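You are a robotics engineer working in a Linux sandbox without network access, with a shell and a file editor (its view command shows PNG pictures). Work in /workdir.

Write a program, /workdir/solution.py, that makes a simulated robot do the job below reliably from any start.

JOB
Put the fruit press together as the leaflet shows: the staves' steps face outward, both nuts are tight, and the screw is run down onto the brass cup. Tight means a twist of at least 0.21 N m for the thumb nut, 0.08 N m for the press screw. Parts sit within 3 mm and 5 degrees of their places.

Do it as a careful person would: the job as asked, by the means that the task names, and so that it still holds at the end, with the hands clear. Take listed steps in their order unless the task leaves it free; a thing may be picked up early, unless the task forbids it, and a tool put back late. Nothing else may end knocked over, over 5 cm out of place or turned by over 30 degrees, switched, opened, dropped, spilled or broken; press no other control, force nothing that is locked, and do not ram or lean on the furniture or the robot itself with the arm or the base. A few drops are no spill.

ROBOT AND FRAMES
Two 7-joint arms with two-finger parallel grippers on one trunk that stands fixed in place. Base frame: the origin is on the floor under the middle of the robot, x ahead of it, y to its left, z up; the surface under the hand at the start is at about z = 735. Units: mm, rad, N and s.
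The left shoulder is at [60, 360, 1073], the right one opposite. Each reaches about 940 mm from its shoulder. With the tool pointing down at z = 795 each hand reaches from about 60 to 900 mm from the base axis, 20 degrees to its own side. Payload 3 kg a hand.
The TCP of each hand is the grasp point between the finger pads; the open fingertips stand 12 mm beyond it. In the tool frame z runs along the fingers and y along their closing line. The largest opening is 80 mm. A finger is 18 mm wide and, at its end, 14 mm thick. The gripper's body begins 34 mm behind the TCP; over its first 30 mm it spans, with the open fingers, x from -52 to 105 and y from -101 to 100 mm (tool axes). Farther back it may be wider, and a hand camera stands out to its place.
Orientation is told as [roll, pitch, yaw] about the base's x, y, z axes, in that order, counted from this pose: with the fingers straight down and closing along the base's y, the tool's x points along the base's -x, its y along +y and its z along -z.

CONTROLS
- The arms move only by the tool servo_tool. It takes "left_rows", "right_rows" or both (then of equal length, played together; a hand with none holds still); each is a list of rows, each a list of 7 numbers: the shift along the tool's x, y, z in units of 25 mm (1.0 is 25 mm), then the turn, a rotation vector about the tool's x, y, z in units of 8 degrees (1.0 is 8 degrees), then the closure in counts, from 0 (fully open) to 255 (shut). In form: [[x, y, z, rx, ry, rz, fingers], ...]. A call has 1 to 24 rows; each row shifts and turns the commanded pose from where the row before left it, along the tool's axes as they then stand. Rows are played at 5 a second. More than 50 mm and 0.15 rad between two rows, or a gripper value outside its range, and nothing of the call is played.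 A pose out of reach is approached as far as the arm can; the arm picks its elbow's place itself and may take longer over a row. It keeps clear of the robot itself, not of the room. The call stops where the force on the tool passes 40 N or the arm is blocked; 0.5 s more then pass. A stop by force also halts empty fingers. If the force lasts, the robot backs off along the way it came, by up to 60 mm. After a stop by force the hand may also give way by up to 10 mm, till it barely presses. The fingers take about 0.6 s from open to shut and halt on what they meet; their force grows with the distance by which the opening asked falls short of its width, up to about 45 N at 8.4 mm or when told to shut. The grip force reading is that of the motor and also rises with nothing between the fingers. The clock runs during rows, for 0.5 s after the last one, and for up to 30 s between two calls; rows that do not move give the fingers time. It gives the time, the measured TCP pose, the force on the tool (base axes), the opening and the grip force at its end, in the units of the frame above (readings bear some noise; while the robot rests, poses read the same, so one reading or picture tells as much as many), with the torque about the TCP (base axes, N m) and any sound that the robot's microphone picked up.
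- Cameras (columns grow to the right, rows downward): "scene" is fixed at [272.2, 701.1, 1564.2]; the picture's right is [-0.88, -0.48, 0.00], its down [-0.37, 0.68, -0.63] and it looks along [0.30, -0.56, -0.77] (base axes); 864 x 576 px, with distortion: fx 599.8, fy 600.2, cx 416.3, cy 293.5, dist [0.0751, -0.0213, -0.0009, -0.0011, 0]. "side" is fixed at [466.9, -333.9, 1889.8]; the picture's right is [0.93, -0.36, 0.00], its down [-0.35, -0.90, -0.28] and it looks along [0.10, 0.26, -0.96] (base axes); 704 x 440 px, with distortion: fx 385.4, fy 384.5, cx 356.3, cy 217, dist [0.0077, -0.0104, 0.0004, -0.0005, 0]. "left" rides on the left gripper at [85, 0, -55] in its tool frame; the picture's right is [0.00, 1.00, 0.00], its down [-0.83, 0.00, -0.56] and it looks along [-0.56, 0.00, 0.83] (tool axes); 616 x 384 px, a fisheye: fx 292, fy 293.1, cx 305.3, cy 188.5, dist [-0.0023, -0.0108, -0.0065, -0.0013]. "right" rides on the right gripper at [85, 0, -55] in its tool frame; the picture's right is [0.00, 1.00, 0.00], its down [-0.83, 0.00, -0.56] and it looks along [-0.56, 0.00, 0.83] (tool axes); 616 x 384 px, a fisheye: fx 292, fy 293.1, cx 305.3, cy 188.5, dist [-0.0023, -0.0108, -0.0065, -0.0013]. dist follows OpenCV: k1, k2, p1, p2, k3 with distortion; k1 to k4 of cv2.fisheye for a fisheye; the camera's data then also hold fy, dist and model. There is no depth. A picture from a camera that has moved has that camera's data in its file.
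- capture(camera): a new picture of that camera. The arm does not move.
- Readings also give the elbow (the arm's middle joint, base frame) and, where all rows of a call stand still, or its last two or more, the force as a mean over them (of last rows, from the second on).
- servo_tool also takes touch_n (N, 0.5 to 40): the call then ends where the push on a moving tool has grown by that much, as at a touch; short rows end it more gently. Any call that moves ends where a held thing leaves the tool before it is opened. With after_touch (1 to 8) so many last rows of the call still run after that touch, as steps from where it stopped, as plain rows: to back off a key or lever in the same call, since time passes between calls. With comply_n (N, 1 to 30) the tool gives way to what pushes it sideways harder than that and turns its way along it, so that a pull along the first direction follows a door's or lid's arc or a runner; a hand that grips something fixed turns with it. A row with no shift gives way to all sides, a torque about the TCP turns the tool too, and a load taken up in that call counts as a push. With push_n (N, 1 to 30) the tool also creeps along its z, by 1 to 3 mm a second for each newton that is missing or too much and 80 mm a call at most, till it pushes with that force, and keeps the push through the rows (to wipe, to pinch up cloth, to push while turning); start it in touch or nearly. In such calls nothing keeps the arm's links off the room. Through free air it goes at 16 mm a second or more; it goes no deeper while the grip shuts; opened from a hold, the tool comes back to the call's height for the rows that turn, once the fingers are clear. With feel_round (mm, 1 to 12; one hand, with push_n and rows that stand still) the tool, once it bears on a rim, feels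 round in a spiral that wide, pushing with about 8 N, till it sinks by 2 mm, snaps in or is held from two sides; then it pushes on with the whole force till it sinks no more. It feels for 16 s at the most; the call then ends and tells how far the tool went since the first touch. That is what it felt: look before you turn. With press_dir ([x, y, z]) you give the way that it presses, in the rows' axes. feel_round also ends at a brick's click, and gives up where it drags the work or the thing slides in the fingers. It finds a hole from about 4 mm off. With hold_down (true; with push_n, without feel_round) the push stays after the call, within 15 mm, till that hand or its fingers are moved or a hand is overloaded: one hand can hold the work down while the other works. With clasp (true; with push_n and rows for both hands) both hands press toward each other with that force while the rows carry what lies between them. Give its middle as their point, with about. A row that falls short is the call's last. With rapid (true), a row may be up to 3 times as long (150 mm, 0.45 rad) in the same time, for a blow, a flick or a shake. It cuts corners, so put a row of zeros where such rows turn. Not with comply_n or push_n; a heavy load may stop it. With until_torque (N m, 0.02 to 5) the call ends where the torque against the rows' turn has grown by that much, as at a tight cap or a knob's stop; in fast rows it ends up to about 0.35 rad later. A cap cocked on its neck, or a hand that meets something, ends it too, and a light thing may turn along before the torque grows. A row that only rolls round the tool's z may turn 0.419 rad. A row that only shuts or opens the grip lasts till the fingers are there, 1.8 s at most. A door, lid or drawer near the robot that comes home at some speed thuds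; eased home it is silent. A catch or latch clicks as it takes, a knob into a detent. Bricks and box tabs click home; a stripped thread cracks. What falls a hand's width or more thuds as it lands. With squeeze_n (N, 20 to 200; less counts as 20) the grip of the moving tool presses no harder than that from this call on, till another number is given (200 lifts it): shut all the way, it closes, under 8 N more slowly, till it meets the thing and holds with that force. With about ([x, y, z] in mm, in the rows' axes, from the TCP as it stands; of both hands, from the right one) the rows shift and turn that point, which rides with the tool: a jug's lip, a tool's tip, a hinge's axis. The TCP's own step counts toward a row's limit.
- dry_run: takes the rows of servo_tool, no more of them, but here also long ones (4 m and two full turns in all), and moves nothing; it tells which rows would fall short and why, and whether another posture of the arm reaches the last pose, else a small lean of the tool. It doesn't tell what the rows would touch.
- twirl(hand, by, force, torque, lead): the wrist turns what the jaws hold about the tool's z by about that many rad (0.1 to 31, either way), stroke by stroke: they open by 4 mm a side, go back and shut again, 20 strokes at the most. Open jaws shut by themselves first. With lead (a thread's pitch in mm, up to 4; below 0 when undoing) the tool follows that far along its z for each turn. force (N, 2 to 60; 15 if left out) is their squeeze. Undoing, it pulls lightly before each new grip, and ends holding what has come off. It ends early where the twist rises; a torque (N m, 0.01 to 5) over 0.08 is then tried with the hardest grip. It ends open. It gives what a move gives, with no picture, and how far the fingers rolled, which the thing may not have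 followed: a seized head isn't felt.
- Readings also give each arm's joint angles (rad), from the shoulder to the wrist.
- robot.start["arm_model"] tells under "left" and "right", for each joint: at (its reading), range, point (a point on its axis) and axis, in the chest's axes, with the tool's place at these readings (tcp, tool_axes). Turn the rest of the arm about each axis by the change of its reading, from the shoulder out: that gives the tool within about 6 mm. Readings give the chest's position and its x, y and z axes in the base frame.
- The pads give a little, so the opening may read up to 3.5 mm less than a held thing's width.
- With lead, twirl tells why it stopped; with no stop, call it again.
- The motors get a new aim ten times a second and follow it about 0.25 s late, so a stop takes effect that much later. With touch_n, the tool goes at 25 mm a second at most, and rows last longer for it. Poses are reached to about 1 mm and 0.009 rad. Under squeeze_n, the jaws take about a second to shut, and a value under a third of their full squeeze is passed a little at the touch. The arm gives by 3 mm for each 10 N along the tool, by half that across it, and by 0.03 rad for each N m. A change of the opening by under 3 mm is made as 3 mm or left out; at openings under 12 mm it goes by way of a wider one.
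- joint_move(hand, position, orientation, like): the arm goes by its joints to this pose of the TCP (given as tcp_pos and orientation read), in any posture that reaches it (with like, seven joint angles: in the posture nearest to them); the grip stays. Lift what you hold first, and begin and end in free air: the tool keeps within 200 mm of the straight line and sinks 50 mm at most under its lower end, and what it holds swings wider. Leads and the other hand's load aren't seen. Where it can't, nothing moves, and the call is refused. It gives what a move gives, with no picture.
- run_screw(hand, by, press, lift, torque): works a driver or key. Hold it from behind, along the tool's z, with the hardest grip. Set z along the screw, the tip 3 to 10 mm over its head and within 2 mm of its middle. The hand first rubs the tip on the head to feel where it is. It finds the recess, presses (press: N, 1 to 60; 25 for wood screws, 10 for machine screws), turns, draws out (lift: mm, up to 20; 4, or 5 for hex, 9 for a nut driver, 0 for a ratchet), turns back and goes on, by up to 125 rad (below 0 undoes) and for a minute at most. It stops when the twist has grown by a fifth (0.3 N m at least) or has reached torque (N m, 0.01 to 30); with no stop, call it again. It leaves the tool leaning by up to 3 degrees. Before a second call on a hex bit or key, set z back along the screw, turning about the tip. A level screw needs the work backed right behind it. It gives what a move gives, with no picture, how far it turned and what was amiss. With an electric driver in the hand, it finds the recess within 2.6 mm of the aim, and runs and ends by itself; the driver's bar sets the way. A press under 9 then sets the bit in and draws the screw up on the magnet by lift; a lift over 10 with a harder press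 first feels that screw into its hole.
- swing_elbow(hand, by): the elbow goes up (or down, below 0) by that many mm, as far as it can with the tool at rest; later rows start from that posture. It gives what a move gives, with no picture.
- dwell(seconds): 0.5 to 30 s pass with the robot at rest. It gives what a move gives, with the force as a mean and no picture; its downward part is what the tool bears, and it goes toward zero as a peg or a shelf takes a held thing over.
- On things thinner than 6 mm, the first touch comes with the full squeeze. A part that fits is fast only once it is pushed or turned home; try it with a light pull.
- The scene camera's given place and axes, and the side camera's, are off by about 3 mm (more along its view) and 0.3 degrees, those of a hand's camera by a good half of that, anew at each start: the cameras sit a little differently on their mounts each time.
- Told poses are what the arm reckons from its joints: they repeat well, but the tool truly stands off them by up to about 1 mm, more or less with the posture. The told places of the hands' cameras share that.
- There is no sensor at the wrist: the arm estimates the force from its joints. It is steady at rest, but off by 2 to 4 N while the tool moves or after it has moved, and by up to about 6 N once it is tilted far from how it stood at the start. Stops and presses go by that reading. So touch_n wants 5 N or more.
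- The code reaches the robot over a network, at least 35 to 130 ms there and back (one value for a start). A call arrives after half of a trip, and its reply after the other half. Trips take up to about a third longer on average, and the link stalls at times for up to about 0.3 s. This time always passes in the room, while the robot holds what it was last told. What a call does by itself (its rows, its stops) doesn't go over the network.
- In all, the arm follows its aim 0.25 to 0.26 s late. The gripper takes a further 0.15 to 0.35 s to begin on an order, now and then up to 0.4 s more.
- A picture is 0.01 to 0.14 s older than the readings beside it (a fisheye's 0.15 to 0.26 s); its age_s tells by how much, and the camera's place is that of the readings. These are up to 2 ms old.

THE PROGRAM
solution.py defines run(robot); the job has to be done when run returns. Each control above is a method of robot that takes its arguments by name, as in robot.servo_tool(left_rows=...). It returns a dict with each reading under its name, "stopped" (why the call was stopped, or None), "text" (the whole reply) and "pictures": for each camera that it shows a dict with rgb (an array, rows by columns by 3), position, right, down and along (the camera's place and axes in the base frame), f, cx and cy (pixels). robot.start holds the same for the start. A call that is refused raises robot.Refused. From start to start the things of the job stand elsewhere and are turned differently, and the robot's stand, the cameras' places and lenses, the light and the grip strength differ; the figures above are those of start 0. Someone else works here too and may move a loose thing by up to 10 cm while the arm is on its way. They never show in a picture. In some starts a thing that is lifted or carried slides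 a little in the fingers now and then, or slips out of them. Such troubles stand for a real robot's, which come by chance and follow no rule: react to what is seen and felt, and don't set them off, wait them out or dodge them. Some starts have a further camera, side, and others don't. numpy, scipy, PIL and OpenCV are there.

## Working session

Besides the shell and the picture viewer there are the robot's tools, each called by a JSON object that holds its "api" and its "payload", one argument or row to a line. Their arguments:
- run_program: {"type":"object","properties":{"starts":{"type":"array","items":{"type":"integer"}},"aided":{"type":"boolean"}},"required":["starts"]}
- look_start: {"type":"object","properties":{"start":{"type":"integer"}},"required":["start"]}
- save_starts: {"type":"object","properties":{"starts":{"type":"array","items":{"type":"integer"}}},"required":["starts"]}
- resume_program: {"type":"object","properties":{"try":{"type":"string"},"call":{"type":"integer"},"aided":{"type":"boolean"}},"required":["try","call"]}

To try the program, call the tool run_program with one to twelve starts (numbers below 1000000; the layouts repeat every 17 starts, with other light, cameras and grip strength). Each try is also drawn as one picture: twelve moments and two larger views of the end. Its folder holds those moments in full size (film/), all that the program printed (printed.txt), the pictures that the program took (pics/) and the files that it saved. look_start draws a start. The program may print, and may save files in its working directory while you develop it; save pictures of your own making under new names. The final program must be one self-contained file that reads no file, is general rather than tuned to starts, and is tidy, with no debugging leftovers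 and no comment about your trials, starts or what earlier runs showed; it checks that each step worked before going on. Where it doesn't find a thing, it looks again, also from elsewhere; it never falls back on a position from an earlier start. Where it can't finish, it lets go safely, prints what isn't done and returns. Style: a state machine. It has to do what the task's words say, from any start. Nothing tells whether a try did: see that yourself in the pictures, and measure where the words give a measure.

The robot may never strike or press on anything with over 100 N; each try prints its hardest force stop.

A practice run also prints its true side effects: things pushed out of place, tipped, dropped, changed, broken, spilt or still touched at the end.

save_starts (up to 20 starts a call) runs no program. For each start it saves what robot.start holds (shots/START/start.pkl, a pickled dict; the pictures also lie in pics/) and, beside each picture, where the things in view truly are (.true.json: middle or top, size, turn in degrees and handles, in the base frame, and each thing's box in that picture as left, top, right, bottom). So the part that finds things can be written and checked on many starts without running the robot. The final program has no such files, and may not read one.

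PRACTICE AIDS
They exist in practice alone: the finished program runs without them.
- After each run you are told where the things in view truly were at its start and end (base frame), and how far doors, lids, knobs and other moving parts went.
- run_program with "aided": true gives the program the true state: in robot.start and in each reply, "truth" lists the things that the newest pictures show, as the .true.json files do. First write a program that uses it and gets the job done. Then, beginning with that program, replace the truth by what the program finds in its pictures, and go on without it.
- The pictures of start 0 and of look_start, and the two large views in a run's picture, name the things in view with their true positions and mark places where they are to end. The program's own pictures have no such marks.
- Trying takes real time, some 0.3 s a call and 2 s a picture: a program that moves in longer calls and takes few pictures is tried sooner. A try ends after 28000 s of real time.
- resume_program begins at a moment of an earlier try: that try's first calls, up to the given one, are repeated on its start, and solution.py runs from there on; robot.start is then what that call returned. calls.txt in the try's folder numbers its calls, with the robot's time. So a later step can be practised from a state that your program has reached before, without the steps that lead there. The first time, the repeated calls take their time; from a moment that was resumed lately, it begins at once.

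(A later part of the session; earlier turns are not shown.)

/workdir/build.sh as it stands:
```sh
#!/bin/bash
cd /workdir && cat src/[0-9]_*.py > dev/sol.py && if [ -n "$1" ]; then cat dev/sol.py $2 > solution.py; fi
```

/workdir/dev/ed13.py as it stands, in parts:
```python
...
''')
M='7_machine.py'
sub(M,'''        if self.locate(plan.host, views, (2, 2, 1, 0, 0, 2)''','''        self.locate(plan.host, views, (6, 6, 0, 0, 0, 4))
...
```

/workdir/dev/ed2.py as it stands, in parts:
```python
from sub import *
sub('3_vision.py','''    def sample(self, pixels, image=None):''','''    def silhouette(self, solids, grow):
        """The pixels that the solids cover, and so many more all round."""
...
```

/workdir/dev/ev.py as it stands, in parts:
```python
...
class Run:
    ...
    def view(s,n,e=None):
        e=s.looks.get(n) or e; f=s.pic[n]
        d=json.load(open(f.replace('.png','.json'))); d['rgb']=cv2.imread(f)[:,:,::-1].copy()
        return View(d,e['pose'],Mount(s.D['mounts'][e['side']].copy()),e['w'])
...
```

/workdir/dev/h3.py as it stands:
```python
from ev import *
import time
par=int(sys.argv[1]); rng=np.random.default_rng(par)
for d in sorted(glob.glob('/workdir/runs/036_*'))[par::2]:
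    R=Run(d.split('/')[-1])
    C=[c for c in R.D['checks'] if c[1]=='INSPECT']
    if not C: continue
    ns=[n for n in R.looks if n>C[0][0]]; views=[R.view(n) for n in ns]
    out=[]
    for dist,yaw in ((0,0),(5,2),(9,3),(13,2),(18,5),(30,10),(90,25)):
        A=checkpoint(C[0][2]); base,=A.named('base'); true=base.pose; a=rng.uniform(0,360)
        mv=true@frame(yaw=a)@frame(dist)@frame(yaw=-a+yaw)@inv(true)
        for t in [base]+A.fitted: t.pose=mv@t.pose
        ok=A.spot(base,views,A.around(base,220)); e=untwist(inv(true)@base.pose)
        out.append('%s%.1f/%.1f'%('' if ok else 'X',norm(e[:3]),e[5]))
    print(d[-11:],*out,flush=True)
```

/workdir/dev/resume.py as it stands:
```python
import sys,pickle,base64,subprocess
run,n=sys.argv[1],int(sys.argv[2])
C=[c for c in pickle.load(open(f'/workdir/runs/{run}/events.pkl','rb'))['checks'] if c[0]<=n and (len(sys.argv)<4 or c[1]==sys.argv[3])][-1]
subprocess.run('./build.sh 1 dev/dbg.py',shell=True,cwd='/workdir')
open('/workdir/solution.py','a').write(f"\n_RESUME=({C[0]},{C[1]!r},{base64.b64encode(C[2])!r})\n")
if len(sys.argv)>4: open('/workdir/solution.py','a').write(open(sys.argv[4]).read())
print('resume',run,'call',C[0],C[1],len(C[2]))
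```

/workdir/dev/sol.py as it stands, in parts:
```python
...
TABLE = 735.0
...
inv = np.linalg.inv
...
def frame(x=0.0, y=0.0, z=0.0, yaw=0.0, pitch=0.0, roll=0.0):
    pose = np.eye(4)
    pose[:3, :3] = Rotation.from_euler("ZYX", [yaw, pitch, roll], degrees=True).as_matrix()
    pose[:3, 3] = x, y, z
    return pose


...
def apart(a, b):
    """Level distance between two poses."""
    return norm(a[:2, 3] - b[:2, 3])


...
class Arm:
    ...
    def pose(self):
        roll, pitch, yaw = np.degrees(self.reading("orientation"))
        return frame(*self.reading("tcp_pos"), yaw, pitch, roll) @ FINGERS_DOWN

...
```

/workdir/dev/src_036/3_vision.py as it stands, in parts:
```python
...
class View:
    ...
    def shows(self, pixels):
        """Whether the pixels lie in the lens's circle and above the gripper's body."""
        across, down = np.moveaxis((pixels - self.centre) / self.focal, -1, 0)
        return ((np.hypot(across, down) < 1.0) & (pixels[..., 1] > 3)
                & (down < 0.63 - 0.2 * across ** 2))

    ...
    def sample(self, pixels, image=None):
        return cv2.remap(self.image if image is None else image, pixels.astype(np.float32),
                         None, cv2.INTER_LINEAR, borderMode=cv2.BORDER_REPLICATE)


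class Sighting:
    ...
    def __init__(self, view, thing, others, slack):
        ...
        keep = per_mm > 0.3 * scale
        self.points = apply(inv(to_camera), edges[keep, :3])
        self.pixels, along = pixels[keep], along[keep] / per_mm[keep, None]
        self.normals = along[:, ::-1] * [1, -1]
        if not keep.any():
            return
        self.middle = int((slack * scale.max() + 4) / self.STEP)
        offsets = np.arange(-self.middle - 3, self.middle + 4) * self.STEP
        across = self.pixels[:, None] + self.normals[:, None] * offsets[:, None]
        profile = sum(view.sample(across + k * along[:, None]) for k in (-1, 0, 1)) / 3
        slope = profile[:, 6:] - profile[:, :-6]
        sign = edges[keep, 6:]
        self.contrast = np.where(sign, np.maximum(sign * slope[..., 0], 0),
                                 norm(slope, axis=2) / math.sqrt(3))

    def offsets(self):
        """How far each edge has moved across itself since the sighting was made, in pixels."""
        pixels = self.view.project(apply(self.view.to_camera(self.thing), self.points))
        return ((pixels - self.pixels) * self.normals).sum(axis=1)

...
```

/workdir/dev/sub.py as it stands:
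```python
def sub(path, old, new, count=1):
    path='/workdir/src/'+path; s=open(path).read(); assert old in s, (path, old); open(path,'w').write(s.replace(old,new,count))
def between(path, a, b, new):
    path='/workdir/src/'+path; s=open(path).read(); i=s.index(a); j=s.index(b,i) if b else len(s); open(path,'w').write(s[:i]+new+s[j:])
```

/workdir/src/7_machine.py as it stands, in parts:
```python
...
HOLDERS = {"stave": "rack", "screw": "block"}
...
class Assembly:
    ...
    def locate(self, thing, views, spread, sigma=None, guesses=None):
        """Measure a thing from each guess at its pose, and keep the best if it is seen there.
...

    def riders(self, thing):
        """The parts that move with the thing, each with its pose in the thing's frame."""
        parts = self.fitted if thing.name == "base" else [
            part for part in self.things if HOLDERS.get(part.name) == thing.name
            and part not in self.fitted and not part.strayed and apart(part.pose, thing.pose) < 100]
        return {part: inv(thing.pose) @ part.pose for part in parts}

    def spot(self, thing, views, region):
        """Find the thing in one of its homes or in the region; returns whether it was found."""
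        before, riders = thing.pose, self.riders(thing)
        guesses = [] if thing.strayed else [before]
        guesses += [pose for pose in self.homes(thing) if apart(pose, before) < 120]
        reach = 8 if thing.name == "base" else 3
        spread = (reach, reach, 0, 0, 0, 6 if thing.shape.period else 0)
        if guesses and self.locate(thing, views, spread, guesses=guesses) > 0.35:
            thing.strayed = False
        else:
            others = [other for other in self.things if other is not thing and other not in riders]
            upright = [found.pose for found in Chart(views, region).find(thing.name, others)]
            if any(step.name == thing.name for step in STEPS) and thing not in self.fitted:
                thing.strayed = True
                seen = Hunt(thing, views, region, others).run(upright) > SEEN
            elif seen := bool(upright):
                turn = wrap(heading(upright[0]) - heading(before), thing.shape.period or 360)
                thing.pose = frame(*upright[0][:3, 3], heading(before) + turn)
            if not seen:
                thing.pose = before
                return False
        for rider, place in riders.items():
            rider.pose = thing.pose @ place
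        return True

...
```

```bash
cd /workdir/dev; cat > ed14.py <<'EOF'
from sub import *
M='7_machine.py'
between(M,'    def riders','    def spot','''    def riders(self, thing):
        """The parts that stand on or in the thing, each with its pose in the thing's frame."""
        return {part: inv(thing.pose) @ part.pose for part in self.things
                if thing.name == ("base" if part.pose[2, 3] > TABLE + 30 else HOLDERS.get(part.name))
                and not part.strayed and apart(part.pose, thing.pose) < 110}

''')
sub(M,'''guesses=guesses) > 0.35:
            thing.strayed = False''','''guesses=guesses) > 0.35:
            self.locate(thing, views, spread)
            thing.strayed = False''')
sub('3_vision.py','''        across, down = np.moveaxis((pixels - self.centre) / self.focal, -1, 0)
        return ((np.hypot(across, down) < 1.0) & (pixels[..., 1] > 3)
                & (down < 0.63 - 0.2 * across ** 2))''','''        right, down = np.moveaxis((pixels - self.centre) / self.focal, -1, 0)
        return ((np.hypot(right, down) < 1.0) & (pixels[..., 1] > 3)
                & (down < 0.63 - 0.2 * right ** 2))''')
sub('3_vision.py','''        across = self.pixels[:, None] + self.normals[:, None] * offsets[:, None]
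        profile = sum(view.sample(across + k''','''        cuts = self.pixels[:, None] + self.normals[:, None] * offsets[:, None]
        profile = sum(view.sample(cuts + k''')
EOF
python3 ed14.py; cd ..; ./build.sh; cd dev; (OMP_NUM_THREADS=1 python3 h3.py 0 > h0.txt &  OMP_NUM_THREADS=1 python3 h3.py 1 > h1.txt; wait); cat h0.txt h1.txt; cd ..; grep -n "^CHECK\|^RECOVER" runs/036_start67/log.txt | sed -n 16,19p
```

```text
036_start66 0.9/-0.3 0.9/-0.3 0.9/-0.3 0.9/-0.3 0.9/-0.3 0.9/-0.4 0.9/-0.4
036_start68 0.7/0.1 0.7/0.1 0.7/0.1 0.7/0.1 0.8/0.0 0.8/0.0 0.8/0.0
036_start70 0.5/-0.0 0.5/-0.0 0.5/-0.0 0.5/-0.1 0.6/-0.0 0.6/-0.0 0.6/-0.1
036_start72 0.7/0.3 0.7/0.3 0.7/0.3 0.7/0.3 0.7/0.1 0.8/0.1 0.7/0.2
036_start79 0.3/-0.0 0.3/-0.0 0.3/-0.0 0.3/-0.0 0.3/-0.0 0.3/-0.1 0.3/-0.0
036_start71 0.6/0.2 0.6/0.2 0.6/0.2 0.6/0.2 0.6/0.1 0.6/0.1 0.6/0.1
036_start74 0.4/0.1 0.4/0.1 0.4/0.1 0.4/0.1 0.4/0.1 0.4/0.1 0.4/0.1
036_start78 0.5/0.3 0.5/0.3 0.5/0.3 0.5/0.3 0.7/0.0 0.7/0.1 0.6/0.0
036_start80 0.2/0.1 0.2/0.1 0.2/0.1 0.2/0.1 0.3/0.1 0.3/0.1 0.3/0.0
454:CHECK after #310 cpu 70
478:CHECK after #326 cpu 71
505:CHECK after #347 cpu 72
508:RECOVER after #348 cpu 72
```

```bash
cd /workdir; python3 dev/resume.py 036_start67 347 CHECK
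```

```text
resume 036_start67 call 347 CHECK 5032
```

{"api": "resume_program", "payload": {
  "try": "036_start67",
  "call": 347
}}

```text
start 67: the program ran to its end; ended at 1204 s after 126 calls; force stops 0; side effects: none; picture: runs/037_start67/film.png
truly, at the start (base frame, mm): press base middle [583.0, -85.0, 837.0], turned -88.0 degrees; stave middle [440.0, 151.0, 793.0], turned -89.0 degrees; stave middle [441.0, 99.0, 793.0], turned -89.0 degrees; stave middle [482.0, 152.0, 793.0], turned -89.0 degrees; stave middle [483.0, 100.0, 793.0], turned -89.0 degrees; stave middle [524.0, 153.0, 793.0], turned -89.0 degrees; stave middle [525.0, 101.0, 793.0], turned -89.0 degrees; stave middle [566.0, 153.0, 793.0], turned -89.0 degrees; stave middle [567.0, 101.0, 793.0], turned -89.0 degrees; stave middle [608.0, 154.0, 793.0], turned -89.0 degrees; stave middle [609.0, 102.0, 793.0], turned -89.0 degrees; wide hoop middle [409.0, 309.0, 743.0], turned 14.0 degrees; narrow hoop middle [757.0, 260.0, 743.0], turned 39.0 degrees; pressing plate middle [506.0, -310.0, 771.0], turned 51.0 degrees; thrust cup middle [365.0, -198.0, 743.0], turned 160.0 degrees; press beam middle [757.0, -449.0, 748.0], turned 51.0 degrees
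truly, at the end (base frame, mm): press base middle [585.0, -75.0, 837.0], turned -91.0 degrees; stave middle [549.0, -108.0, 830.0], turned -55.0 degrees; stave middle [577.0, -128.0, 830.0], turned -19.0 degrees; stave middle [578.0, -22.0, 830.0], turned -163.0 degrees; stave middle [613.0, -23.0, 830.0], turned 162.0 degrees; stave middle [612.0, -128.0, 830.0], turned 17.0 degrees; stave middle [551.0, -42.0, 830.0], turned -127.0 degrees; stave middle [639.0, -109.0, 830.0], turned 53.0 degrees; stave middle [641.0, -43.0, 830.0], turned 125.0 degrees; stave middle [651.0, -76.0, 830.0], turned 89.0 degrees; stave middle [539.0, -75.0, 830.0], turned -91.0 degrees; wide hoop middle [595.0, -76.0, 806.0], turned -1.0 degrees; narrow hoop middle [595.0, -75.0, 870.0], turned -1.0 degrees; pressing plate middle [594.0, -75.0, 834.0], turned 135.0 degrees; thrust cup middle [594.0, -75.0, 866.0], turned -152.0 degrees; press beam middle [596.0, -75.0, 920.0], turned 89.0 degrees
CHECK: the nut does not sit in its place
Found the nut again
The nut is tight: 0.48 N m
The screw is tight: 0.59 N m
The press is put together
time 1204.1 cpu 6
```

```bash
cd /workdir; ./build.sh 1 dev/dbg.py; cp -r src dev/src_038
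```

```text
(no output)
```

{"api": "run_program", "payload": {
  "starts": [81,82,83,85,86,89,90,91,93,94,96,97]
}}

```text
start 81: the program ran to its end; ended at 1197 s after 462 calls; force stops 0; side effects: none; picture: runs/038_start81/film.png
truly, at the start (base frame, mm): press base middle [494.0, -49.0, 837.0], turned -85.0 degrees; stave middle [425.0, 183.0, 793.0], turned -89.0 degrees; stave middle [427.0, 131.0, 793.0], turned -89.0 degrees; stave middle [467.0, 184.0, 793.0], turned -89.0 degrees; stave middle [469.0, 132.0, 793.0], turned -89.0 degrees; stave middle [509.0, 185.0, 793.0], turned -89.0 degrees; stave middle [511.0, 133.0, 793.0], turned -89.0 degrees; stave middle [551.0, 186.0, 793.0], turned -89.0 degrees; stave middle [553.0, 134.0, 793.0], turned -89.0 degrees; stave middle [593.0, 187.0, 793.0], turned -89.0 degrees; stave middle [595.0, 135.0, 793.0], turned -89.0 degrees; wide hoop middle [459.0, 311.0, 743.0], turned 171.0 degrees; narrow hoop middle [791.0, 335.0, 743.0], turned -44.0 degrees; pressing plate middle [422.0, -270.0, 771.0], turned 177.0 degrees; thrust cup middle [692.0, -238.0, 743.0], turned -116.0 degrees; press beam middle [710.0, -413.0, 748.0], turned -112.0 degrees
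truly, at the end (base frame, mm): press base middle [493.0, -49.0, 837.0], turned -86.0 degrees; stave middle [448.0, -52.0, 830.0], turned -86.0 degrees; stave middle [517.0, 6.0, 830.0], turned 166.0 degrees; stave middle [482.0, 4.0, 830.0], turned -158.0 degrees; stave middle [490.0, -102.0, 830.0], turned -14.0 degrees; stave middle [456.0, -19.0, 830.0], turned -122.0 degrees; stave middle [546.0, -12.0, 830.0], turned 130.0 degrees; stave middle [559.0, -44.0, 830.0], turned 94.0 degrees; stave middle [461.0, -84.0, 830.0], turned -50.0 degrees; stave middle [551.0, -77.0, 830.0], turned 59.0 degrees; stave middle [524.0, -100.0, 830.0], turned 22.0 degrees; wide hoop middle [504.0, -48.0, 806.0], turned 4.0 degrees; narrow hoop middle [505.0, -48.0, 870.0], turned 4.0 degrees; pressing plate middle [504.0, -49.0, 834.0], turned -129.0 degrees; thrust cup middle [504.0, -48.0, 866.0], turned -41.0 degrees; press beam middle [504.0, -47.0, 920.0], turned -86.0 degrees
The nut is tight: 0.50 N m
The nut is tight: 0.45 N m
The screw is tight: 0.39 N m
The press is put together
time 1196.7 cpu 92

start 82: the program ran to its end; ended at 1235 s after 513 calls; force stops 0; side effects: none; picture: runs/038_start82/film.png
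truly, at the start (base frame, mm): press base middle [649.0, -94.0, 837.0], turned -87.0 degrees; stave middle [581.0, 124.0, 793.0], turned -89.0 degrees; stave middle [582.0, 72.0, 793.0], turned -89.0 degrees; stave middle [623.0, 125.0, 793.0], turned -89.0 degrees; stave middle [624.0, 73.0, 793.0], turned -89.0 degrees; stave middle [665.0, 126.0, 793.0], turned -89.0 degrees; stave middle [666.0, 74.0, 793.0], turned -89.0 degrees; stave middle [707.0, 126.0, 793.0], turned -89.0 degrees; stave middle [708.0, 74.0, 793.0], turned -89.0 degrees; stave middle [749.0, 127.0, 793.0], turned -89.0 degrees; stave middle [750.0, 75.0, 793.0], turned -89.0 degrees; wide hoop middle [531.0, 318.0, 743.0], turned 72.0 degrees; narrow hoop middle [770.0, 262.0, 743.0], turned -5.0 degrees; pressing plate middle [516.0, -301.0, 771.0], turned -2.0 degrees; thrust cup middle [471.0, -86.0, 743.0], turned -43.0 degrees; press beam middle [794.0, -369.0, 748.0], turned -105.0 degrees
truly, at the end (base frame, mm): press base middle [648.0, -94.0, 837.0], turned -87.0 degrees; stave middle [679.0, -146.0, 830.0], turned 22.0 degrees; stave middle [673.0, -40.0, 830.0], turned 166.0 degrees; stave middle [638.0, -41.0, 830.0], turned -159.0 degrees; stave middle [615.0, -129.0, 830.0], turned -51.0 degrees; stave middle [611.0, -63.0, 830.0], turned -123.0 degrees; stave middle [714.0, -91.0, 830.0], turned 93.0 degrees; stave middle [705.0, -124.0, 830.0], turned 57.0 degrees; stave middle [701.0, -58.0, 830.0], turned 129.0 degrees; stave middle [602.0, -97.0, 830.0], turned -87.0 degrees; stave middle [644.0, -148.0, 830.0], turned -15.0 degrees; wide hoop middle [659.0, -94.0, 806.0], turned 3.0 degrees; narrow hoop middle [659.0, -94.0, 870.0], turned 3.0 degrees; pressing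 plate middle [658.0, -94.0, 834.0], turned -14.0 degrees; thrust cup middle [658.0, -94.0, 866.0], turned -10.0 degrees; press beam middle [659.0, -94.0, 920.0], turned -87.0 degrees
The nut is tight: 0.46 N m
The nut is tight: 0.48 N m
The screw is tight: 0.30 N m
The press is put together
time 1234.8 cpu 95

start 83: the program ran to its end; ended at 1199 s after 503 calls; force stops 0; side effects: none; picture: runs/038_start83/film.png
truly, at the start (base frame, mm): press base middle [438.0, -50.0, 837.0], turned -90.0 degrees; stave middle [382.0, 172.0, 793.0], turned -86.0 degrees; stave middle [385.0, 120.0, 793.0], turned -86.0 degrees; stave middle [424.0, 174.0, 793.0], turned -86.0 degrees; stave middle [427.0, 122.0, 793.0], turned -86.0 degrees; stave middle [466.0, 177.0, 793.0], turned -86.0 degrees; stave middle [469.0, 125.0, 793.0], turned -86.0 degrees; stave middle [508.0, 180.0, 793.0], turned -86.0 degrees; stave middle [511.0, 128.0, 793.0], turned -86.0 degrees; stave middle [549.0, 182.0, 793.0], turned -86.0 degrees; stave middle [553.0, 130.0, 793.0], turned -86.0 degrees; wide hoop middle [355.0, 368.0, 743.0], turned 160.0 degrees; narrow hoop middle [627.0, 328.0, 743.0], turned -167.0 degrees; pressing plate middle [342.0, -258.0, 771.0], turned -94.0 degrees; thrust cup middle [475.0, -512.0, 743.0], turned -126.0 degrees; press beam middle [578.0, -339.0, 748.0], turned -77.0 degrees
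truly, at the end (base frame, mm): press base middle [438.0, -50.0, 837.0], turned -90.0 degrees; stave middle [403.0, -83.0, 830.0], turned -54.0 degrees; stave middle [431.0, -103.0, 830.0], turned -18.0 degrees; stave middle [430.0, 3.0, 830.0], turned -162.0 degrees; stave middle [464.0, 3.0, 830.0], turned 162.0 degrees; stave middle [402.0, -17.0, 830.0], turned -126.0 degrees; stave middle [392.0, -50.0, 830.0], turned -90.0 degrees; stave middle [493.0, -83.0, 830.0], turned 54.0 degrees; stave middle [493.0, -17.0, 830.0], turned 126.0 degrees; stave middle [503.0, -49.0, 830.0], turned 90.0 degrees; stave middle [465.0, -103.0, 830.0], turned 18.0 degrees; wide hoop middle [446.0, -50.0, 806.0], turned 1.0 degrees; narrow hoop middle [449.0, -50.0, 870.0], turned 1.0 degrees; pressing plate middle [449.0, -49.0, 834.0], turned -109.0 degrees; thrust cup middle [449.0, -49.0, 866.0], turned -97.0 degrees; press beam middle [448.0, -50.0, 920.0], turned -90.0 degrees
ALIGN: the narrow hoop has slid in the fingers
The nut is tight: 0.36 N m
The nut is tight: 0.47 N m
The screw is tight: 0.81 N m
The press is put together
time 1199.3 cpu 89

start 85: the program ran to its end; ended at 1187 s after 491 calls; force stops 0; side effects: none; picture: runs/038_start85/film.png
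truly, at the start (base frame, mm): press base middle [581.0, -112.0, 837.0], turned 177.0 degrees; stave middle [487.0, 129.0, 793.0], turned -93.0 degrees; stave middle [485.0, 77.0, 793.0], turned -93.0 degrees; stave middle [529.0, 127.0, 793.0], turned -93.0 degrees; stave middle [527.0, 75.0, 793.0], turned -93.0 degrees; stave middle [571.0, 125.0, 793.0], turned -93.0 degrees; stave middle [569.0, 73.0, 793.0], turned -93.0 degrees; stave middle [613.0, 123.0, 793.0], turned -93.0 degrees; stave middle [610.0, 71.0, 793.0], turned -93.0 degrees; stave middle [655.0, 121.0, 793.0], turned -93.0 degrees; stave middle [652.0, 69.0, 793.0], turned -93.0 degrees; wide hoop middle [578.0, 394.0, 743.0], turned 106.0 degrees; narrow hoop middle [853.0, 284.0, 743.0], turned 122.0 degrees; pressing plate middle [505.0, -325.0, 771.0], turned -95.0 degrees; thrust cup middle [610.0, -289.0, 743.0], turned -116.0 degrees; press beam middle [754.0, -402.0, 748.0], turned -72.0 degrees
truly, at the end (base frame, mm): press base middle [580.0, -112.0, 837.0], turned 177.0 degrees; stave middle [583.0, -67.0, 830.0], turned 177.0 degrees; stave middle [528.0, -102.0, 830.0], turned -111.0 degrees; stave middle [526.0, -136.0, 830.0], turned -75.0 degrees; stave middle [632.0, -142.0, 830.0], turned 69.0 degrees; stave middle [577.0, -178.0, 830.0], turned -3.0 degrees; stave middle [610.0, -169.0, 830.0], turned 33.0 degrees; stave middle [615.0, -79.0, 830.0], turned 141.0 degrees; stave middle [550.0, -76.0, 830.0], turned -147.0 degrees; stave middle [634.0, -108.0, 830.0], turned 105.0 degrees; stave middle [544.0, -166.0, 830.0], turned -40.0 degrees; wide hoop middle [581.0, -123.0, 806.0], turned -94.0 degrees; narrow hoop middle [580.0, -124.0, 870.0], turned 87.0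 degrees; pressing plate middle [579.0, -122.0, 834.0], turned -113.0 degrees; thrust cup middle [580.0, -122.0, 866.0], turned -160.0 degrees; press beam middle [580.0, -122.0, 920.0], turned 176.0 degrees
The nut is tight: 0.66 N m
The nut is tight: 0.45 N m
The screw is tight: 0.30 N m
The press is put together
time 1186.7 cpu 93

start 86: the program ran to its end; ended at 1222 s after 500 calls; force stops 0; side effects: none; picture: runs/038_start86/film.png
truly, at the start (base frame, mm): press base middle [623.0, -189.0, 837.0], turned -91.0 degrees; stave middle [506.0, 31.0, 793.0], turned -90.0 degrees; stave middle [506.0, -21.0, 793.0], turned -90.0 degrees; stave middle [548.0, 31.0, 793.0], turned -90.0 degrees; stave middle [548.0, -21.0, 793.0], turned -90.0 degrees; stave middle [590.0, 31.0, 793.0], turned -90.0 degrees; stave middle [590.0, -21.0, 793.0], turned -90.0 degrees; stave middle [632.0, 31.0, 793.0], turned -90.0 degrees; stave middle [632.0, -21.0, 793.0], turned -90.0 degrees; stave middle [674.0, 31.0, 793.0], turned -90.0 degrees; stave middle [674.0, -21.0, 793.0], turned -90.0 degrees; wide hoop middle [495.0, 165.0, 743.0], turned -50.0 degrees; narrow hoop middle [719.0, 208.0, 743.0], turned 122.0 degrees; pressing plate middle [669.0, -406.0, 771.0], turned -153.0 degrees; thrust cup middle [442.0, -542.0, 743.0], turned 97.0 degrees; press beam middle [892.0, -484.0, 748.0], turned -16.0 degrees
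truly, at the end (base frame, mm): press base middle [623.0, -189.0, 837.0], turned -92.0 degrees; stave middle [677.0, -224.0, 830.0], turned 52.0 degrees; stave middle [589.0, -156.0, 830.0], turned -128.0 degrees; stave middle [649.0, -243.0, 830.0], turned 16.0 degrees; stave middle [652.0, -137.0, 830.0], turned 160.0 degrees; stave middle [587.0, -221.0, 830.0], turned -56.0 degrees; stave middle [679.0, -158.0, 830.0], turned 125.0 degrees; stave middle [618.0, -136.0, 830.0], turned -164.0 degrees; stave middle [577.0, -187.0, 830.0], turned -92.0 degrees; stave middle [689.0, -191.0, 830.0], turned 88.0 degrees; stave middle [614.0, -242.0, 830.0], turned -20.0 degrees; wide hoop middle [634.0, -189.0, 806.0], turned -1.0 degrees; narrow hoop middle [635.0, -190.0, 870.0], turned 178.0 degrees; pressing plate middle [633.0, -189.0, 834.0], turned -75.0 degrees; thrust cup middle [633.0, -190.0, 866.0], turned -160.0 degrees; press beam middle [634.0, -189.0, 920.0], turned -92.0 degrees
The nut is tight: 0.45 N m
The nut is tight: 0.36 N m
The screw is tight: 0.38 N m
The press is put together
time 1222.0 cpu 89

start 89: the program ran to its end; ended at 1190 s after 486 calls; force stops 0; side effects: none; picture: runs/038_start89/film.png
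truly, at the start (base frame, mm): press base middle [622.0, 3.0, 837.0], turned -85.0 degrees; stave middle [556.0, 231.0, 793.0], turned -90.0 degrees; stave middle [556.0, 179.0, 793.0], turned -90.0 degrees; stave middle [598.0, 231.0, 793.0], turned -90.0 degrees; stave middle [598.0, 179.0, 793.0], turned -90.0 degrees; stave middle [640.0, 231.0, 793.0], turned -90.0 degrees; stave middle [640.0, 179.0, 793.0], turned -90.0 degrees; stave middle [682.0, 231.0, 793.0], turned -90.0 degrees; stave middle [682.0, 179.0, 793.0], turned -90.0 degrees; stave middle [724.0, 231.0, 793.0], turned -90.0 degrees; stave middle [724.0, 179.0, 793.0], turned -90.0 degrees; wide hoop middle [591.0, 378.0, 743.0], turned -24.0 degrees; narrow hoop middle [840.0, 366.0, 743.0], turned -2.0 degrees; pressing plate middle [485.0, -214.0, 771.0], turned -146.0 degrees; thrust cup middle [818.0, -89.0, 743.0], turned -96.0 degrees; press beam middle [780.0, -256.0, 748.0], turned -91.0 degrees
truly, at the end (base frame, mm): press base middle [621.0, 3.0, 837.0], turned -86.0 degrees; stave middle [610.0, 55.0, 830.0], turned -158.0 degrees; stave middle [645.0, 58.0, 830.0], turned 166.0 degrees; stave middle [653.0, -48.0, 830.0], turned 22.0 degrees; stave middle [618.0, -50.0, 830.0], turned -14.0 degrees; stave middle [584.0, 33.0, 830.0], turned -122.0 degrees; stave middle [576.0, -1.0, 830.0], turned -86.0 degrees; stave middle [679.0, -25.0, 830.0], turned 58.0 degrees; stave middle [674.0, 40.0, 830.0], turned 130.0 degrees; stave middle [687.0, 8.0, 830.0], turned 95.0 degrees; stave middle [588.0, -32.0, 830.0], turned -50.0 degrees; wide hoop middle [632.0, 3.0, 806.0], turned -175.0 degrees; narrow hoop middle [630.0, 3.0, 870.0], turned 4.0 degrees; pressing plate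 middle [631.0, 4.0, 834.0], turned -96.0 degrees; thrust cup middle [630.0, 4.0, 866.0], turned -62.0 degrees; press beam middle [631.0, 3.0, 920.0], turned -86.0 degrees
ALIGN: the beam has slid in the fingers
The nut is tight: 0.73 N m
The nut is tight: 0.71 N m
The screw is tight: 0.37 N m
The press is put together
time 1189.5 cpu 93

start 90: the program ran to its end; ended at 1437 s after 564 calls; force stops 0; side effects: none; picture: runs/038_start90/film.png
truly, at the start (base frame, mm): press base middle [590.0, -163.0, 837.0], turned -83.0 degrees; stave middle [485.0, 73.0, 793.0], turned -92.0 degrees; stave middle [483.0, 21.0, 793.0], turned -92.0 degrees; stave middle [527.0, 71.0, 793.0], turned -92.0 degrees; stave middle [525.0, 19.0, 793.0], turned -92.0 degrees; stave middle [569.0, 69.0, 793.0], turned -92.0 degrees; stave middle [567.0, 17.0, 793.0], turned -92.0 degrees; stave middle [611.0, 67.0, 793.0], turned -92.0 degrees; stave middle [609.0, 15.0, 793.0], turned -92.0 degrees; stave middle [653.0, 66.0, 793.0], turned -92.0 degrees; stave middle [651.0, 14.0, 793.0], turned -92.0 degrees; wide hoop middle [436.0, 257.0, 743.0], turned -98.0 degrees; narrow hoop middle [622.0, 246.0, 743.0], turned -77.0 degrees; pressing plate middle [367.0, -371.0, 771.0], turned 178.0 degrees; thrust cup middle [494.0, -506.0, 743.0], turned 21.0 degrees; press beam middle [711.0, -484.0, 748.0], turned 87.0 degrees
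truly, at the end (base frame, mm): press base middle [589.0, -159.0, 837.0], turned -84.0 degrees; stave middle [558.0, -195.0, 830.0], turned -48.0 degrees; stave middle [648.0, -185.0, 830.0], turned 60.0 degrees; stave middle [622.0, -209.0, 830.0], turned 24.0 degrees; stave middle [588.0, -212.0, 830.0], turned -11.0 degrees; stave middle [576.0, -107.0, 830.0], turned -156.0 degrees; stave middle [641.0, -120.0, 830.0], turned 132.0 degrees; stave middle [611.0, -103.0, 830.0], turned 168.0 degrees; stave middle [544.0, -163.0, 830.0], turned -84.0 degrees; stave middle [655.0, -151.0, 830.0], turned 96.0 degrees; stave middle [551.0, -129.0, 830.0], turned -120.0 degrees; wide hoop middle [601.0, -158.0, 806.0], turned -174.0 degrees; narrow hoop middle [600.0, -158.0, 870.0], turned -174.0 degrees; pressing plate middle [600.0, -156.0, 834.0], turned -166.0 degrees; thrust cup middle [599.0, -156.0, 866.0], turned 56.0 degrees; press beam middle [600.0, -157.0, 920.0], turned 96.0 degrees
CARRY: the stave has slipped out of the fingers
Found the stave again
CARRY: the narrow hoop has slipped out of the fingers
Found the narrow hoop again
The nut is tight: 0.45 N m
The nut is tight: 0.48 N m
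CHECK: the nut does not sit in its place
Found the nut again
The nut is tight: 0.49 N m
The screw is tight: 0.41 N m
The press is put together
time 1436.7 cpu 201

start 91: the program ran to its end; ended at 1230 s after 520 calls; force stops 0; side effects: none; picture: runs/038_start91/film.png
truly, at the start (base frame, mm): press base middle [630.0, -98.0, 837.0], turned -92.0 degrees; stave middle [590.0, 175.0, 793.0], turned -97.0 degrees; stave middle [584.0, 123.0, 793.0], turned -97.0 degrees; stave middle [632.0, 170.0, 793.0], turned -97.0 degrees; stave middle [626.0, 118.0, 793.0], turned -97.0 degrees; stave middle [673.0, 165.0, 793.0], turned -97.0 degrees; stave middle [667.0, 113.0, 793.0], turned -97.0 degrees; stave middle [715.0, 160.0, 793.0], turned -97.0 degrees; stave middle [709.0, 109.0, 793.0], turned -97.0 degrees; stave middle [757.0, 155.0, 793.0], turned -97.0 degrees; stave middle [751.0, 104.0, 793.0], turned -97.0 degrees; wide hoop middle [495.0, 312.0, 743.0], turned 86.0 degrees; narrow hoop middle [714.0, 333.0, 743.0], turned 114.0 degrees; pressing plate middle [487.0, -342.0, 771.0], turned 180.0 degrees; thrust cup middle [853.0, -144.0, 743.0], turned -162.0 degrees; press beam middle [833.0, -444.0, 748.0], turned 89.0 degrees
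truly, at the end (base frame, mm): press base middle [630.0, -98.0, 837.0], turned -92.0 degrees; stave middle [655.0, -152.0, 830.0], turned 16.0 degrees; stave middle [684.0, -133.0, 830.0], turned 52.0 degrees; stave middle [625.0, -45.0, 830.0], turned -164.0 degrees; stave middle [659.0, -46.0, 830.0], turned 160.0 degrees; stave middle [687.0, -67.0, 830.0], turned 123.0 degrees; stave middle [594.0, -129.0, 830.0], turned -56.0 degrees; stave middle [696.0, -100.0, 830.0], turned 88.0 degrees; stave middle [596.0, -64.0, 830.0], turned -128.0 degrees; stave middle [584.0, -96.0, 830.0], turned -93.0 degrees; stave middle [620.0, -151.0, 830.0], turned -20.0 degrees; wide hoop middle [641.0, -98.0, 806.0], turned -2.0 degrees; narrow hoop middle [640.0, -99.0, 870.0], turned -3.0 degrees; pressing plate middle [641.0, -99.0, 834.0], turned -172.0 degrees; thrust cup middle [641.0, -99.0, 866.0], turned -144.0 degrees; press beam middle [640.0, -99.0, 920.0], turned 88.0 degrees
CARRY: the stave has slipped out of the fingers
Found the stave again
The nut is tight: 0.34 N m
GRASP: the nut is not where it was
Found the nut again
The nut is tight: 0.49 N m
The screw is tight: 0.31 N m
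The press is put together
time 1230.4 cpu 107

start 93: the program ran to its end; ended at 1208 s after 478 calls; force stops 0; side effects: none; picture: runs/038_start93/film.png
truly, at the start (base frame, mm): press base middle [619.0, -151.0, 837.0], turned -91.0 degrees; stave middle [505.0, 77.0, 793.0], turned -92.0 degrees; stave middle [503.0, 25.0, 793.0], turned -92.0 degrees; stave middle [547.0, 75.0, 793.0], turned -92.0 degrees; stave middle [545.0, 23.0, 793.0], turned -92.0 degrees; stave middle [589.0, 74.0, 793.0], turned -92.0 degrees; stave middle [587.0, 22.0, 793.0], turned -92.0 degrees; stave middle [631.0, 73.0, 793.0], turned -92.0 degrees; stave middle [629.0, 21.0, 793.0], turned -92.0 degrees; stave middle [673.0, 71.0, 793.0], turned -92.0 degrees; stave middle [671.0, 19.0, 793.0], turned -92.0 degrees; wide hoop middle [530.0, 236.0, 743.0], turned -49.0 degrees; narrow hoop middle [715.0, 225.0, 743.0], turned -33.0 degrees; pressing plate middle [541.0, -355.0, 771.0], turned 96.0 degrees; thrust cup middle [500.0, -499.0, 743.0], turned 60.0 degrees; press beam middle [725.0, -439.0, 748.0], turned -94.0 degrees
truly, at the end (base frame, mm): press base middle [619.0, -151.0, 837.0], turned -91.0 degrees; stave middle [610.0, -204.0, 830.0], turned -19.0 degrees; stave middle [645.0, -204.0, 830.0], turned 17.0 degrees; stave middle [573.0, -150.0, 830.0], turned -91.0 degrees; stave middle [584.0, -117.0, 830.0], turned -127.0 degrees; stave middle [673.0, -185.0, 830.0], turned 53.0 degrees; stave middle [675.0, -119.0, 830.0], turned 124.0 degrees; stave middle [647.0, -98.0, 830.0], turned 161.0 degrees; stave middle [583.0, -183.0, 830.0], turned -55.0 degrees; stave middle [612.0, -97.0, 830.0], turned -163.0 degrees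; stave middle [685.0, -152.0, 830.0], turned 89.0 degrees; wide hoop middle [628.0, -151.0, 806.0], turned 179.0 degrees; narrow hoop middle [630.0, -151.0, 870.0], turned -1.0 degrees; pressing plate middle [629.0, -152.0, 834.0], turned 85.0 degrees; thrust cup middle [630.0, -153.0, 866.0], turned 89.0 degrees; press beam middle [629.0, -151.0, 920.0], turned -92.0 degrees
INSERT: the stave did not go in
The nut is tight: 0.49 N m
The nut is tight: 0.68 N m
The screw is tight: 0.38 N m
The press is put together
time 1207.6 cpu 101

start 94: the program ran to its end; ended at 1304 s after 544 calls; force stops 0; side effects: none; picture: runs/038_start94/film.png
truly, at the start (base frame, mm): press base middle [604.0, -22.0, 837.0], turned -91.0 degrees; stave middle [478.0, 274.0, 793.0], turned -102.0 degrees; stave middle [467.0, 223.0, 793.0], turned -102.0 degrees; stave middle [519.0, 265.0, 793.0], turned -102.0 degrees; stave middle [508.0, 214.0, 793.0], turned -102.0 degrees; stave middle [560.0, 256.0, 793.0], turned -102.0 degrees; stave middle [549.0, 205.0, 793.0], turned -102.0 degrees; stave middle [601.0, 247.0, 793.0], turned -102.0 degrees; stave middle [590.0, 196.0, 793.0], turned -102.0 degrees; stave middle [642.0, 238.0, 793.0], turned -102.0 degrees; stave middle [631.0, 187.0, 793.0], turned -102.0 degrees; wide hoop middle [570.0, 476.0, 743.0], turned -96.0 degrees; narrow hoop middle [846.0, 381.0, 743.0], turned -4.0 degrees; pressing plate middle [460.0, -234.0, 771.0], turned 40.0 degrees; thrust cup middle [447.0, -347.0, 743.0], turned -93.0 degrees; press beam middle [783.0, -114.0, 748.0], turned 98.0 degrees
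truly, at the end (base frame, mm): press base middle [603.0, -22.0, 837.0], turned -91.0 degrees; stave middle [569.0, 12.0, 830.0], turned -127.0 degrees; stave middle [595.0, -75.0, 830.0], turned -19.0 degrees; stave middle [629.0, -76.0, 830.0], turned 17.0 degrees; stave middle [568.0, -54.0, 830.0], turned -56.0 degrees; stave middle [658.0, -56.0, 830.0], turned 53.0 degrees; stave middle [659.0, 9.0, 830.0], turned 124.0 degrees; stave middle [669.0, -24.0, 830.0], turned 89.0 degrees; stave middle [557.0, -21.0, 830.0], turned -91.0 degrees; stave middle [598.0, 31.0, 830.0], turned -163.0 degrees; stave middle [632.0, 30.0, 830.0], turned 161.0 degrees; wide hoop middle [613.0, -23.0, 806.0], turned 179.0 degrees; narrow hoop middle [614.0, -24.0, 870.0], turned -2.0 degrees; pressing plate middle [614.0, -23.0, 834.0], turned 84.0 degrees; thrust cup middle [614.0, -23.0, 866.0], turned -83.0 degrees; press beam middle [614.0, -23.0, 920.0], turned -91.0 degrees
REACH: the nut is not where it was
Found the nut again
The nut is tight: 0.47 N m
The nut is tight: 0.47 N m
The screw is tight: 0.38 N m
The press is put together
time 1304.3 cpu 105

start 96: the program ran to its end; ended at 1205 s after 511 calls; force stops 0; side effects: none; picture: runs/038_start96/film.png
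truly, at the start (base frame, mm): press base middle [516.0, 8.0, 837.0], turned -91.0 degrees; stave middle [406.0, 231.0, 793.0], turned -90.0 degrees; stave middle [406.0, 179.0, 793.0], turned -90.0 degrees; stave middle [448.0, 231.0, 793.0], turned -90.0 degrees; stave middle [448.0, 179.0, 793.0], turned -90.0 degrees; stave middle [490.0, 231.0, 793.0], turned -90.0 degrees; stave middle [490.0, 179.0, 793.0], turned -90.0 degrees; stave middle [532.0, 231.0, 793.0], turned -90.0 degrees; stave middle [532.0, 179.0, 793.0], turned -90.0 degrees; stave middle [574.0, 231.0, 793.0], turned -90.0 degrees; stave middle [574.0, 179.0, 793.0], turned -90.0 degrees; wide hoop middle [438.0, 417.0, 743.0], turned -28.0 degrees; narrow hoop middle [753.0, 314.0, 743.0], turned -120.0 degrees; pressing plate middle [378.0, -210.0, 771.0], turned 169.0 degrees; thrust cup middle [551.0, -192.0, 743.0], turned 103.0 degrees; press beam middle [684.0, -289.0, 748.0], turned 93.0 degrees
truly, at the end (base frame, mm): press base middle [515.0, 8.0, 837.0], turned -91.0 degrees; stave middle [509.0, 61.0, 830.0], turned -163.0 degrees; stave middle [507.0, -45.0, 830.0], turned -19.0 degrees; stave middle [581.0, 7.0, 830.0], turned 89.0 degrees; stave middle [571.0, 39.0, 830.0], turned 125.0 degrees; stave middle [542.0, -46.0, 830.0], turned 16.0 degrees; stave middle [480.0, -24.0, 830.0], turned -55.0 degrees; stave middle [481.0, 42.0, 830.0], turned -127.0 degrees; stave middle [543.0, 61.0, 830.0], turned 161.0 degrees; stave middle [570.0, -26.0, 830.0], turned 54.0 degrees; stave middle [469.0, 9.0, 830.0], turned -91.0 degrees; wide hoop middle [526.0, 8.0, 806.0], turned 179.0 degrees; narrow hoop middle [525.0, 8.0, 870.0], turned 179.0 degrees; pressing plate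 middle [526.0, 8.0, 834.0], turned 147.0 degrees; thrust cup middle [525.0, 8.0, 866.0], turned 26.0 degrees; press beam middle [525.0, 9.0, 920.0], turned -91.0 degrees
The nut is tight: 0.65 N m
The nut is tight: 0.51 N m
The screw is tight: 0.33 N m
The press is put together
time 1205.2 cpu 91

start 97: the program ran to its end; ended at 1400 s after 536 calls; force stops 0; side effects: none; picture: runs/038_start97/film.png
truly, at the start (base frame, mm): press base middle [654.0, -160.0, 837.0], turned 169.0 degrees; stave middle [572.0, 128.0, 793.0], turned -93.0 degrees; stave middle [570.0, 76.0, 793.0], turned -93.0 degrees; stave middle [614.0, 126.0, 793.0], turned -93.0 degrees; stave middle [612.0, 74.0, 793.0], turned -93.0 degrees; stave middle [656.0, 124.0, 793.0], turned -93.0 degrees; stave middle [654.0, 72.0, 793.0], turned -93.0 degrees; stave middle [698.0, 122.0, 793.0], turned -93.0 degrees; stave middle [696.0, 71.0, 793.0], turned -93.0 degrees; stave middle [740.0, 121.0, 793.0], turned -93.0 degrees; stave middle [738.0, 69.0, 793.0], turned -93.0 degrees; wide hoop middle [555.0, 310.0, 743.0], turned 65.0 degrees; narrow hoop middle [889.0, 227.0, 743.0], turned 125.0 degrees; pressing plate middle [552.0, -494.0, 771.0], turned 74.0 degrees; thrust cup middle [470.0, -130.0, 743.0], turned -108.0 degrees; press beam middle [838.0, -214.0, 748.0], turned -84.0 degrees
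truly, at the end (base frame, mm): press base middle [654.0, -160.0, 837.0], turned 169.0 degrees; stave middle [693.0, -132.0, 830.0], turned 133.0 degrees; stave middle [676.0, -220.0, 830.0], turned 25.0 degrees; stave middle [612.0, -207.0, 830.0], turned -47.0 degrees; stave middle [701.0, -197.0, 830.0], turned 61.0 degrees; stave middle [597.0, -176.0, 830.0], turned -83.0 degrees; stave middle [641.0, -224.0, 830.0], turned -11.0 degrees; stave middle [663.0, -115.0, 830.0], turned 169.0 degrees; stave middle [707.0, -162.0, 830.0], turned 97.0 degrees; stave middle [629.0, -119.0, 830.0], turned -155.0 degrees; stave middle [604.0, -142.0, 830.0], turned -119.0 degrees; wide hoop middle [653.0, -170.0, 806.0], turned -101.0 degrees; narrow hoop middle [652.0, -171.0, 870.0], turned 79.0 degrees; pressing plate middle [652.0, -169.0, 834.0], turned 68.0 degrees; thrust cup middle [652.0, -170.0, 866.0], turned 6.0 degrees; press beam middle [652.0, -169.0, 920.0], turned 168.0 degrees
DRAG: the beam had to be dragged out of a corner
Found the beam again
REACH: the nut is not where it was
Found the nut again
The nut is tight: 0.67 N m
The nut is tight: 0.62 N m
The screw is tight: 0.30 N m
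The press is put together
time 1399.5 cpu 162
```

```bash
cd /workdir; ./build.sh 1; python3 - <<'EOF'
import cv2,glob,numpy as np
print(sorted(glob.glob('runs/038_start81/film/*')))
im=cv2.imread('runs/038_start81/film.png'); print(im.shape)
EOF
n=$(grep -n "nut does not sit" runs/038_start90/log.txt | head -1 | cut -d: -f1); sed -n "$((n-38)),$((n+0))p" runs/038_start90/log.txt | grep -vE "^[A-Z_]+ after" | sed -E 's/stopped in row/row/' | cut -c1-215
```

```text
['runs/038_start81/film/00_0s.png', 'runs/038_start81/film/01_61s.png', 'runs/038_start81/film/02_108s.png', 'runs/038_start81/film/03_142s.png', 'runs/038_start81/film/04_180s.png', 'runs/038_start81/film/05_230s.png', 'runs/038_start81/film/06_324s.png', 'runs/038_start81/film/07_408s.png', 'runs/038_start81/film/08_512s.png', 'runs/038_start81/film/09_711s.png', 'runs/038_start81/film/10_1054s.png', 'runs/038_start81/film/11_1197s.png']
(1000, 1280, 3)
    @393 nut m0.87 [0.1 0.2 0.0 0.0 0.0 -3.7] -> [448.0 -586.3 735.0 7.6]
  #395 t983 r 12 touch_n=8 [447.8 -586.6 748.2 7.9 -0.1 -0.0] F[-2.0 0.8 0.6] Tz 0.08 w 46.7  
    @396 nut m0.76 [0.1 0.1 0.0 0.0 0.0 0.1] -> [448.1 -586.2 735.0 7.7]
  #397 t985 r 1  [447.8 -586.6 748.2 7.9 -0.2 -0.1] F[-2.0 0.8 0.8] Tz 0.08 w 30.7  
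  #398 t986 r 4  [447.6 -586.2 772.1 7.9 -0.2 -0.1] F[-2.0 0.5 -1.6] Tz -0.16 w 30.7  
  #399 t991 r 20  [591.7 -66.1 972.6 96.5 0.1 -0.3] F[-1.5 0.4 -0.2] Tz -0.18 w 30.7  
  #401 t992 r 3  [584.4 -75.3 972.0 96.5 0.2 -0.3] F[-1.1 1.6 0.0] Tz -0.1 w 30.7  
    @402 nut(held) m0.63 [-0.4 -0.0 -0.9 -0.0 0.0 -0.1] -> [-0.4 -0.0 -0.9 -0.0 0.0 -0.1]
    @402 base m0.82 [0.4 -0.8 0.0 0.0 0.0 -0.2] -> [599.5 -162.5 734.8 -83.2]
    @402 base m0.81 [-0.0 -0.0 -0.0 0.0 0.0 0.0] -> [599.5 -162.5 734.8 -83.2]
  #403 t995 r 8 touch_n=10 [587.5 -65.2 956.4 97.0 -0.2 0.0] F[-1.4 1.1 0.1] Tz -0.1 w 30.7  
  #404 t997 r 7 touch_n=6 [588.2 -65.4 945.5 96.5 0.1 0.4] F[-1.7 0.7 1.3] Tz 0.01 w 30.6  row 6 (right hand): TOUCH
  #405 t1064 r twirl by=31 lead=1.25 torque=0.3 [588.0 -65.4 941.6 -73.7 0.9 -0.1] F[-1.3 0.3 0.5] Tz -0.24 w 47.4  fingers rolled: 18.675|strokes: 7
  #406 t1129 r twirl by=31 lead=1.25 torque=0.3 [587.5 -64.6 937.7 -74.3 0.5 -0.2] F[-1.9 1.1 0.8] Tz -0.09 w 47.0  fingers rolled: 15.708|strokes: 6
  #407 t1175 r twirl by=31 lead=1.25 torque=0.3 [587.0 -64.3 937.5 69.8 -0.6 0.7] F[-1.6 1.2 0.0] Tz -0.08 w 47.0  fingers rolled: 3.683|strokes: 5|stopped: the twist at the wrist rose to the torque asked for
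  #408 t1176 r 2  [586.9 -64.3 937.6 68.3 -0.7 0.7] F[-1.3 0.8 -0.3] Tz -0.08 w 47.0  
  #409 t1177 r 2  [587.0 -64.3 937.6 66.8 -0.7 0.7] F[-1.1 0.1 -0.6] Tz -0.11 w 47.0  
  #410 t1178 r 2  [587.0 -64.4 937.6 64.9 -0.7 0.7] F[-1.8 0.6 -0.4] Tz -0.15 w 47.0  
  #411 t1178 r 2  [587.1 -64.4 937.7 63.6 -0.7 0.7] F[-1.6 0.9 -0.6] Tz -0.19 w 47.0  
  #412 t1180 r 2  [587.1 -64.5 937.6 61.8 -0.7 0.7] F[-1.5 0.4 0.0] Tz -0.19 w 47.0  
  #413 t1181 r 1  [586.6 -64.0 937.6 61.9 -0.6 0.7] F[-3.5 1.8 -0.5] Tz -0.28 w 30.6  
  #414 t1182 r 2  [586.5 -64.0 937.6 60.9 -0.6 0.7] F[-4.2 2.7 -0.4] Tz 0.05 w 30.6  
  #415 t1183 r 2  [586.3 -64.1 937.7 59.4 -0.6 0.7] F[-4.7 1.7 0.6] Tz -0.03 w 30.6  
  #416 t1184 r 2  [586.2 -64.0 937.7 57.8 -0.5 0.7] F[-4.6 1.8 -0.1] Tz 0.08 w 30.6  
  #417 t1185 r 2  [586.1 -64.0 937.6 56.1 -0.6 0.5] F[-2.6 2.8 0.0] Tz 0.06 w 30.6  
  #418 t1186 r 2  [585.9 -64.0 937.7 54.6 -0.6 0.7] F[-4.9 1.2 1.2] Tz 0.35 w 30.7  
  #419 t1187 r 2  [585.7 -64.3 937.5 53.0 -0.6 0.4] F[-2.9 2.7 -0.2] Tz 0.17 w 30.7  
  #420 t1188 r 2  [585.6 -64.2 937.5 51.1 -0.6 0.5] F[-7.3 0.2 1.1] Tz 0.32 w 30.9  
  #421 t1190 r 1  [585.6 -64.2 937.5 51.1 -0.5 0.5] F[-1.1 0.4 -0.4] Tz -0.08 w 46.9  
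  #422 t1191 r 5  [586.3 -64.5 982.6 50.6 -1.0 0.5] F[-1.6 1.1 -0.4] Tz -0.15 w 46.9  
    @423 nut m0.64 [4.4 0.3 0.8 0.6 -0.5 -9.6] -> [588.4 -60.5 925.1 41.7]
  !!! the nut does not sit in its place
```

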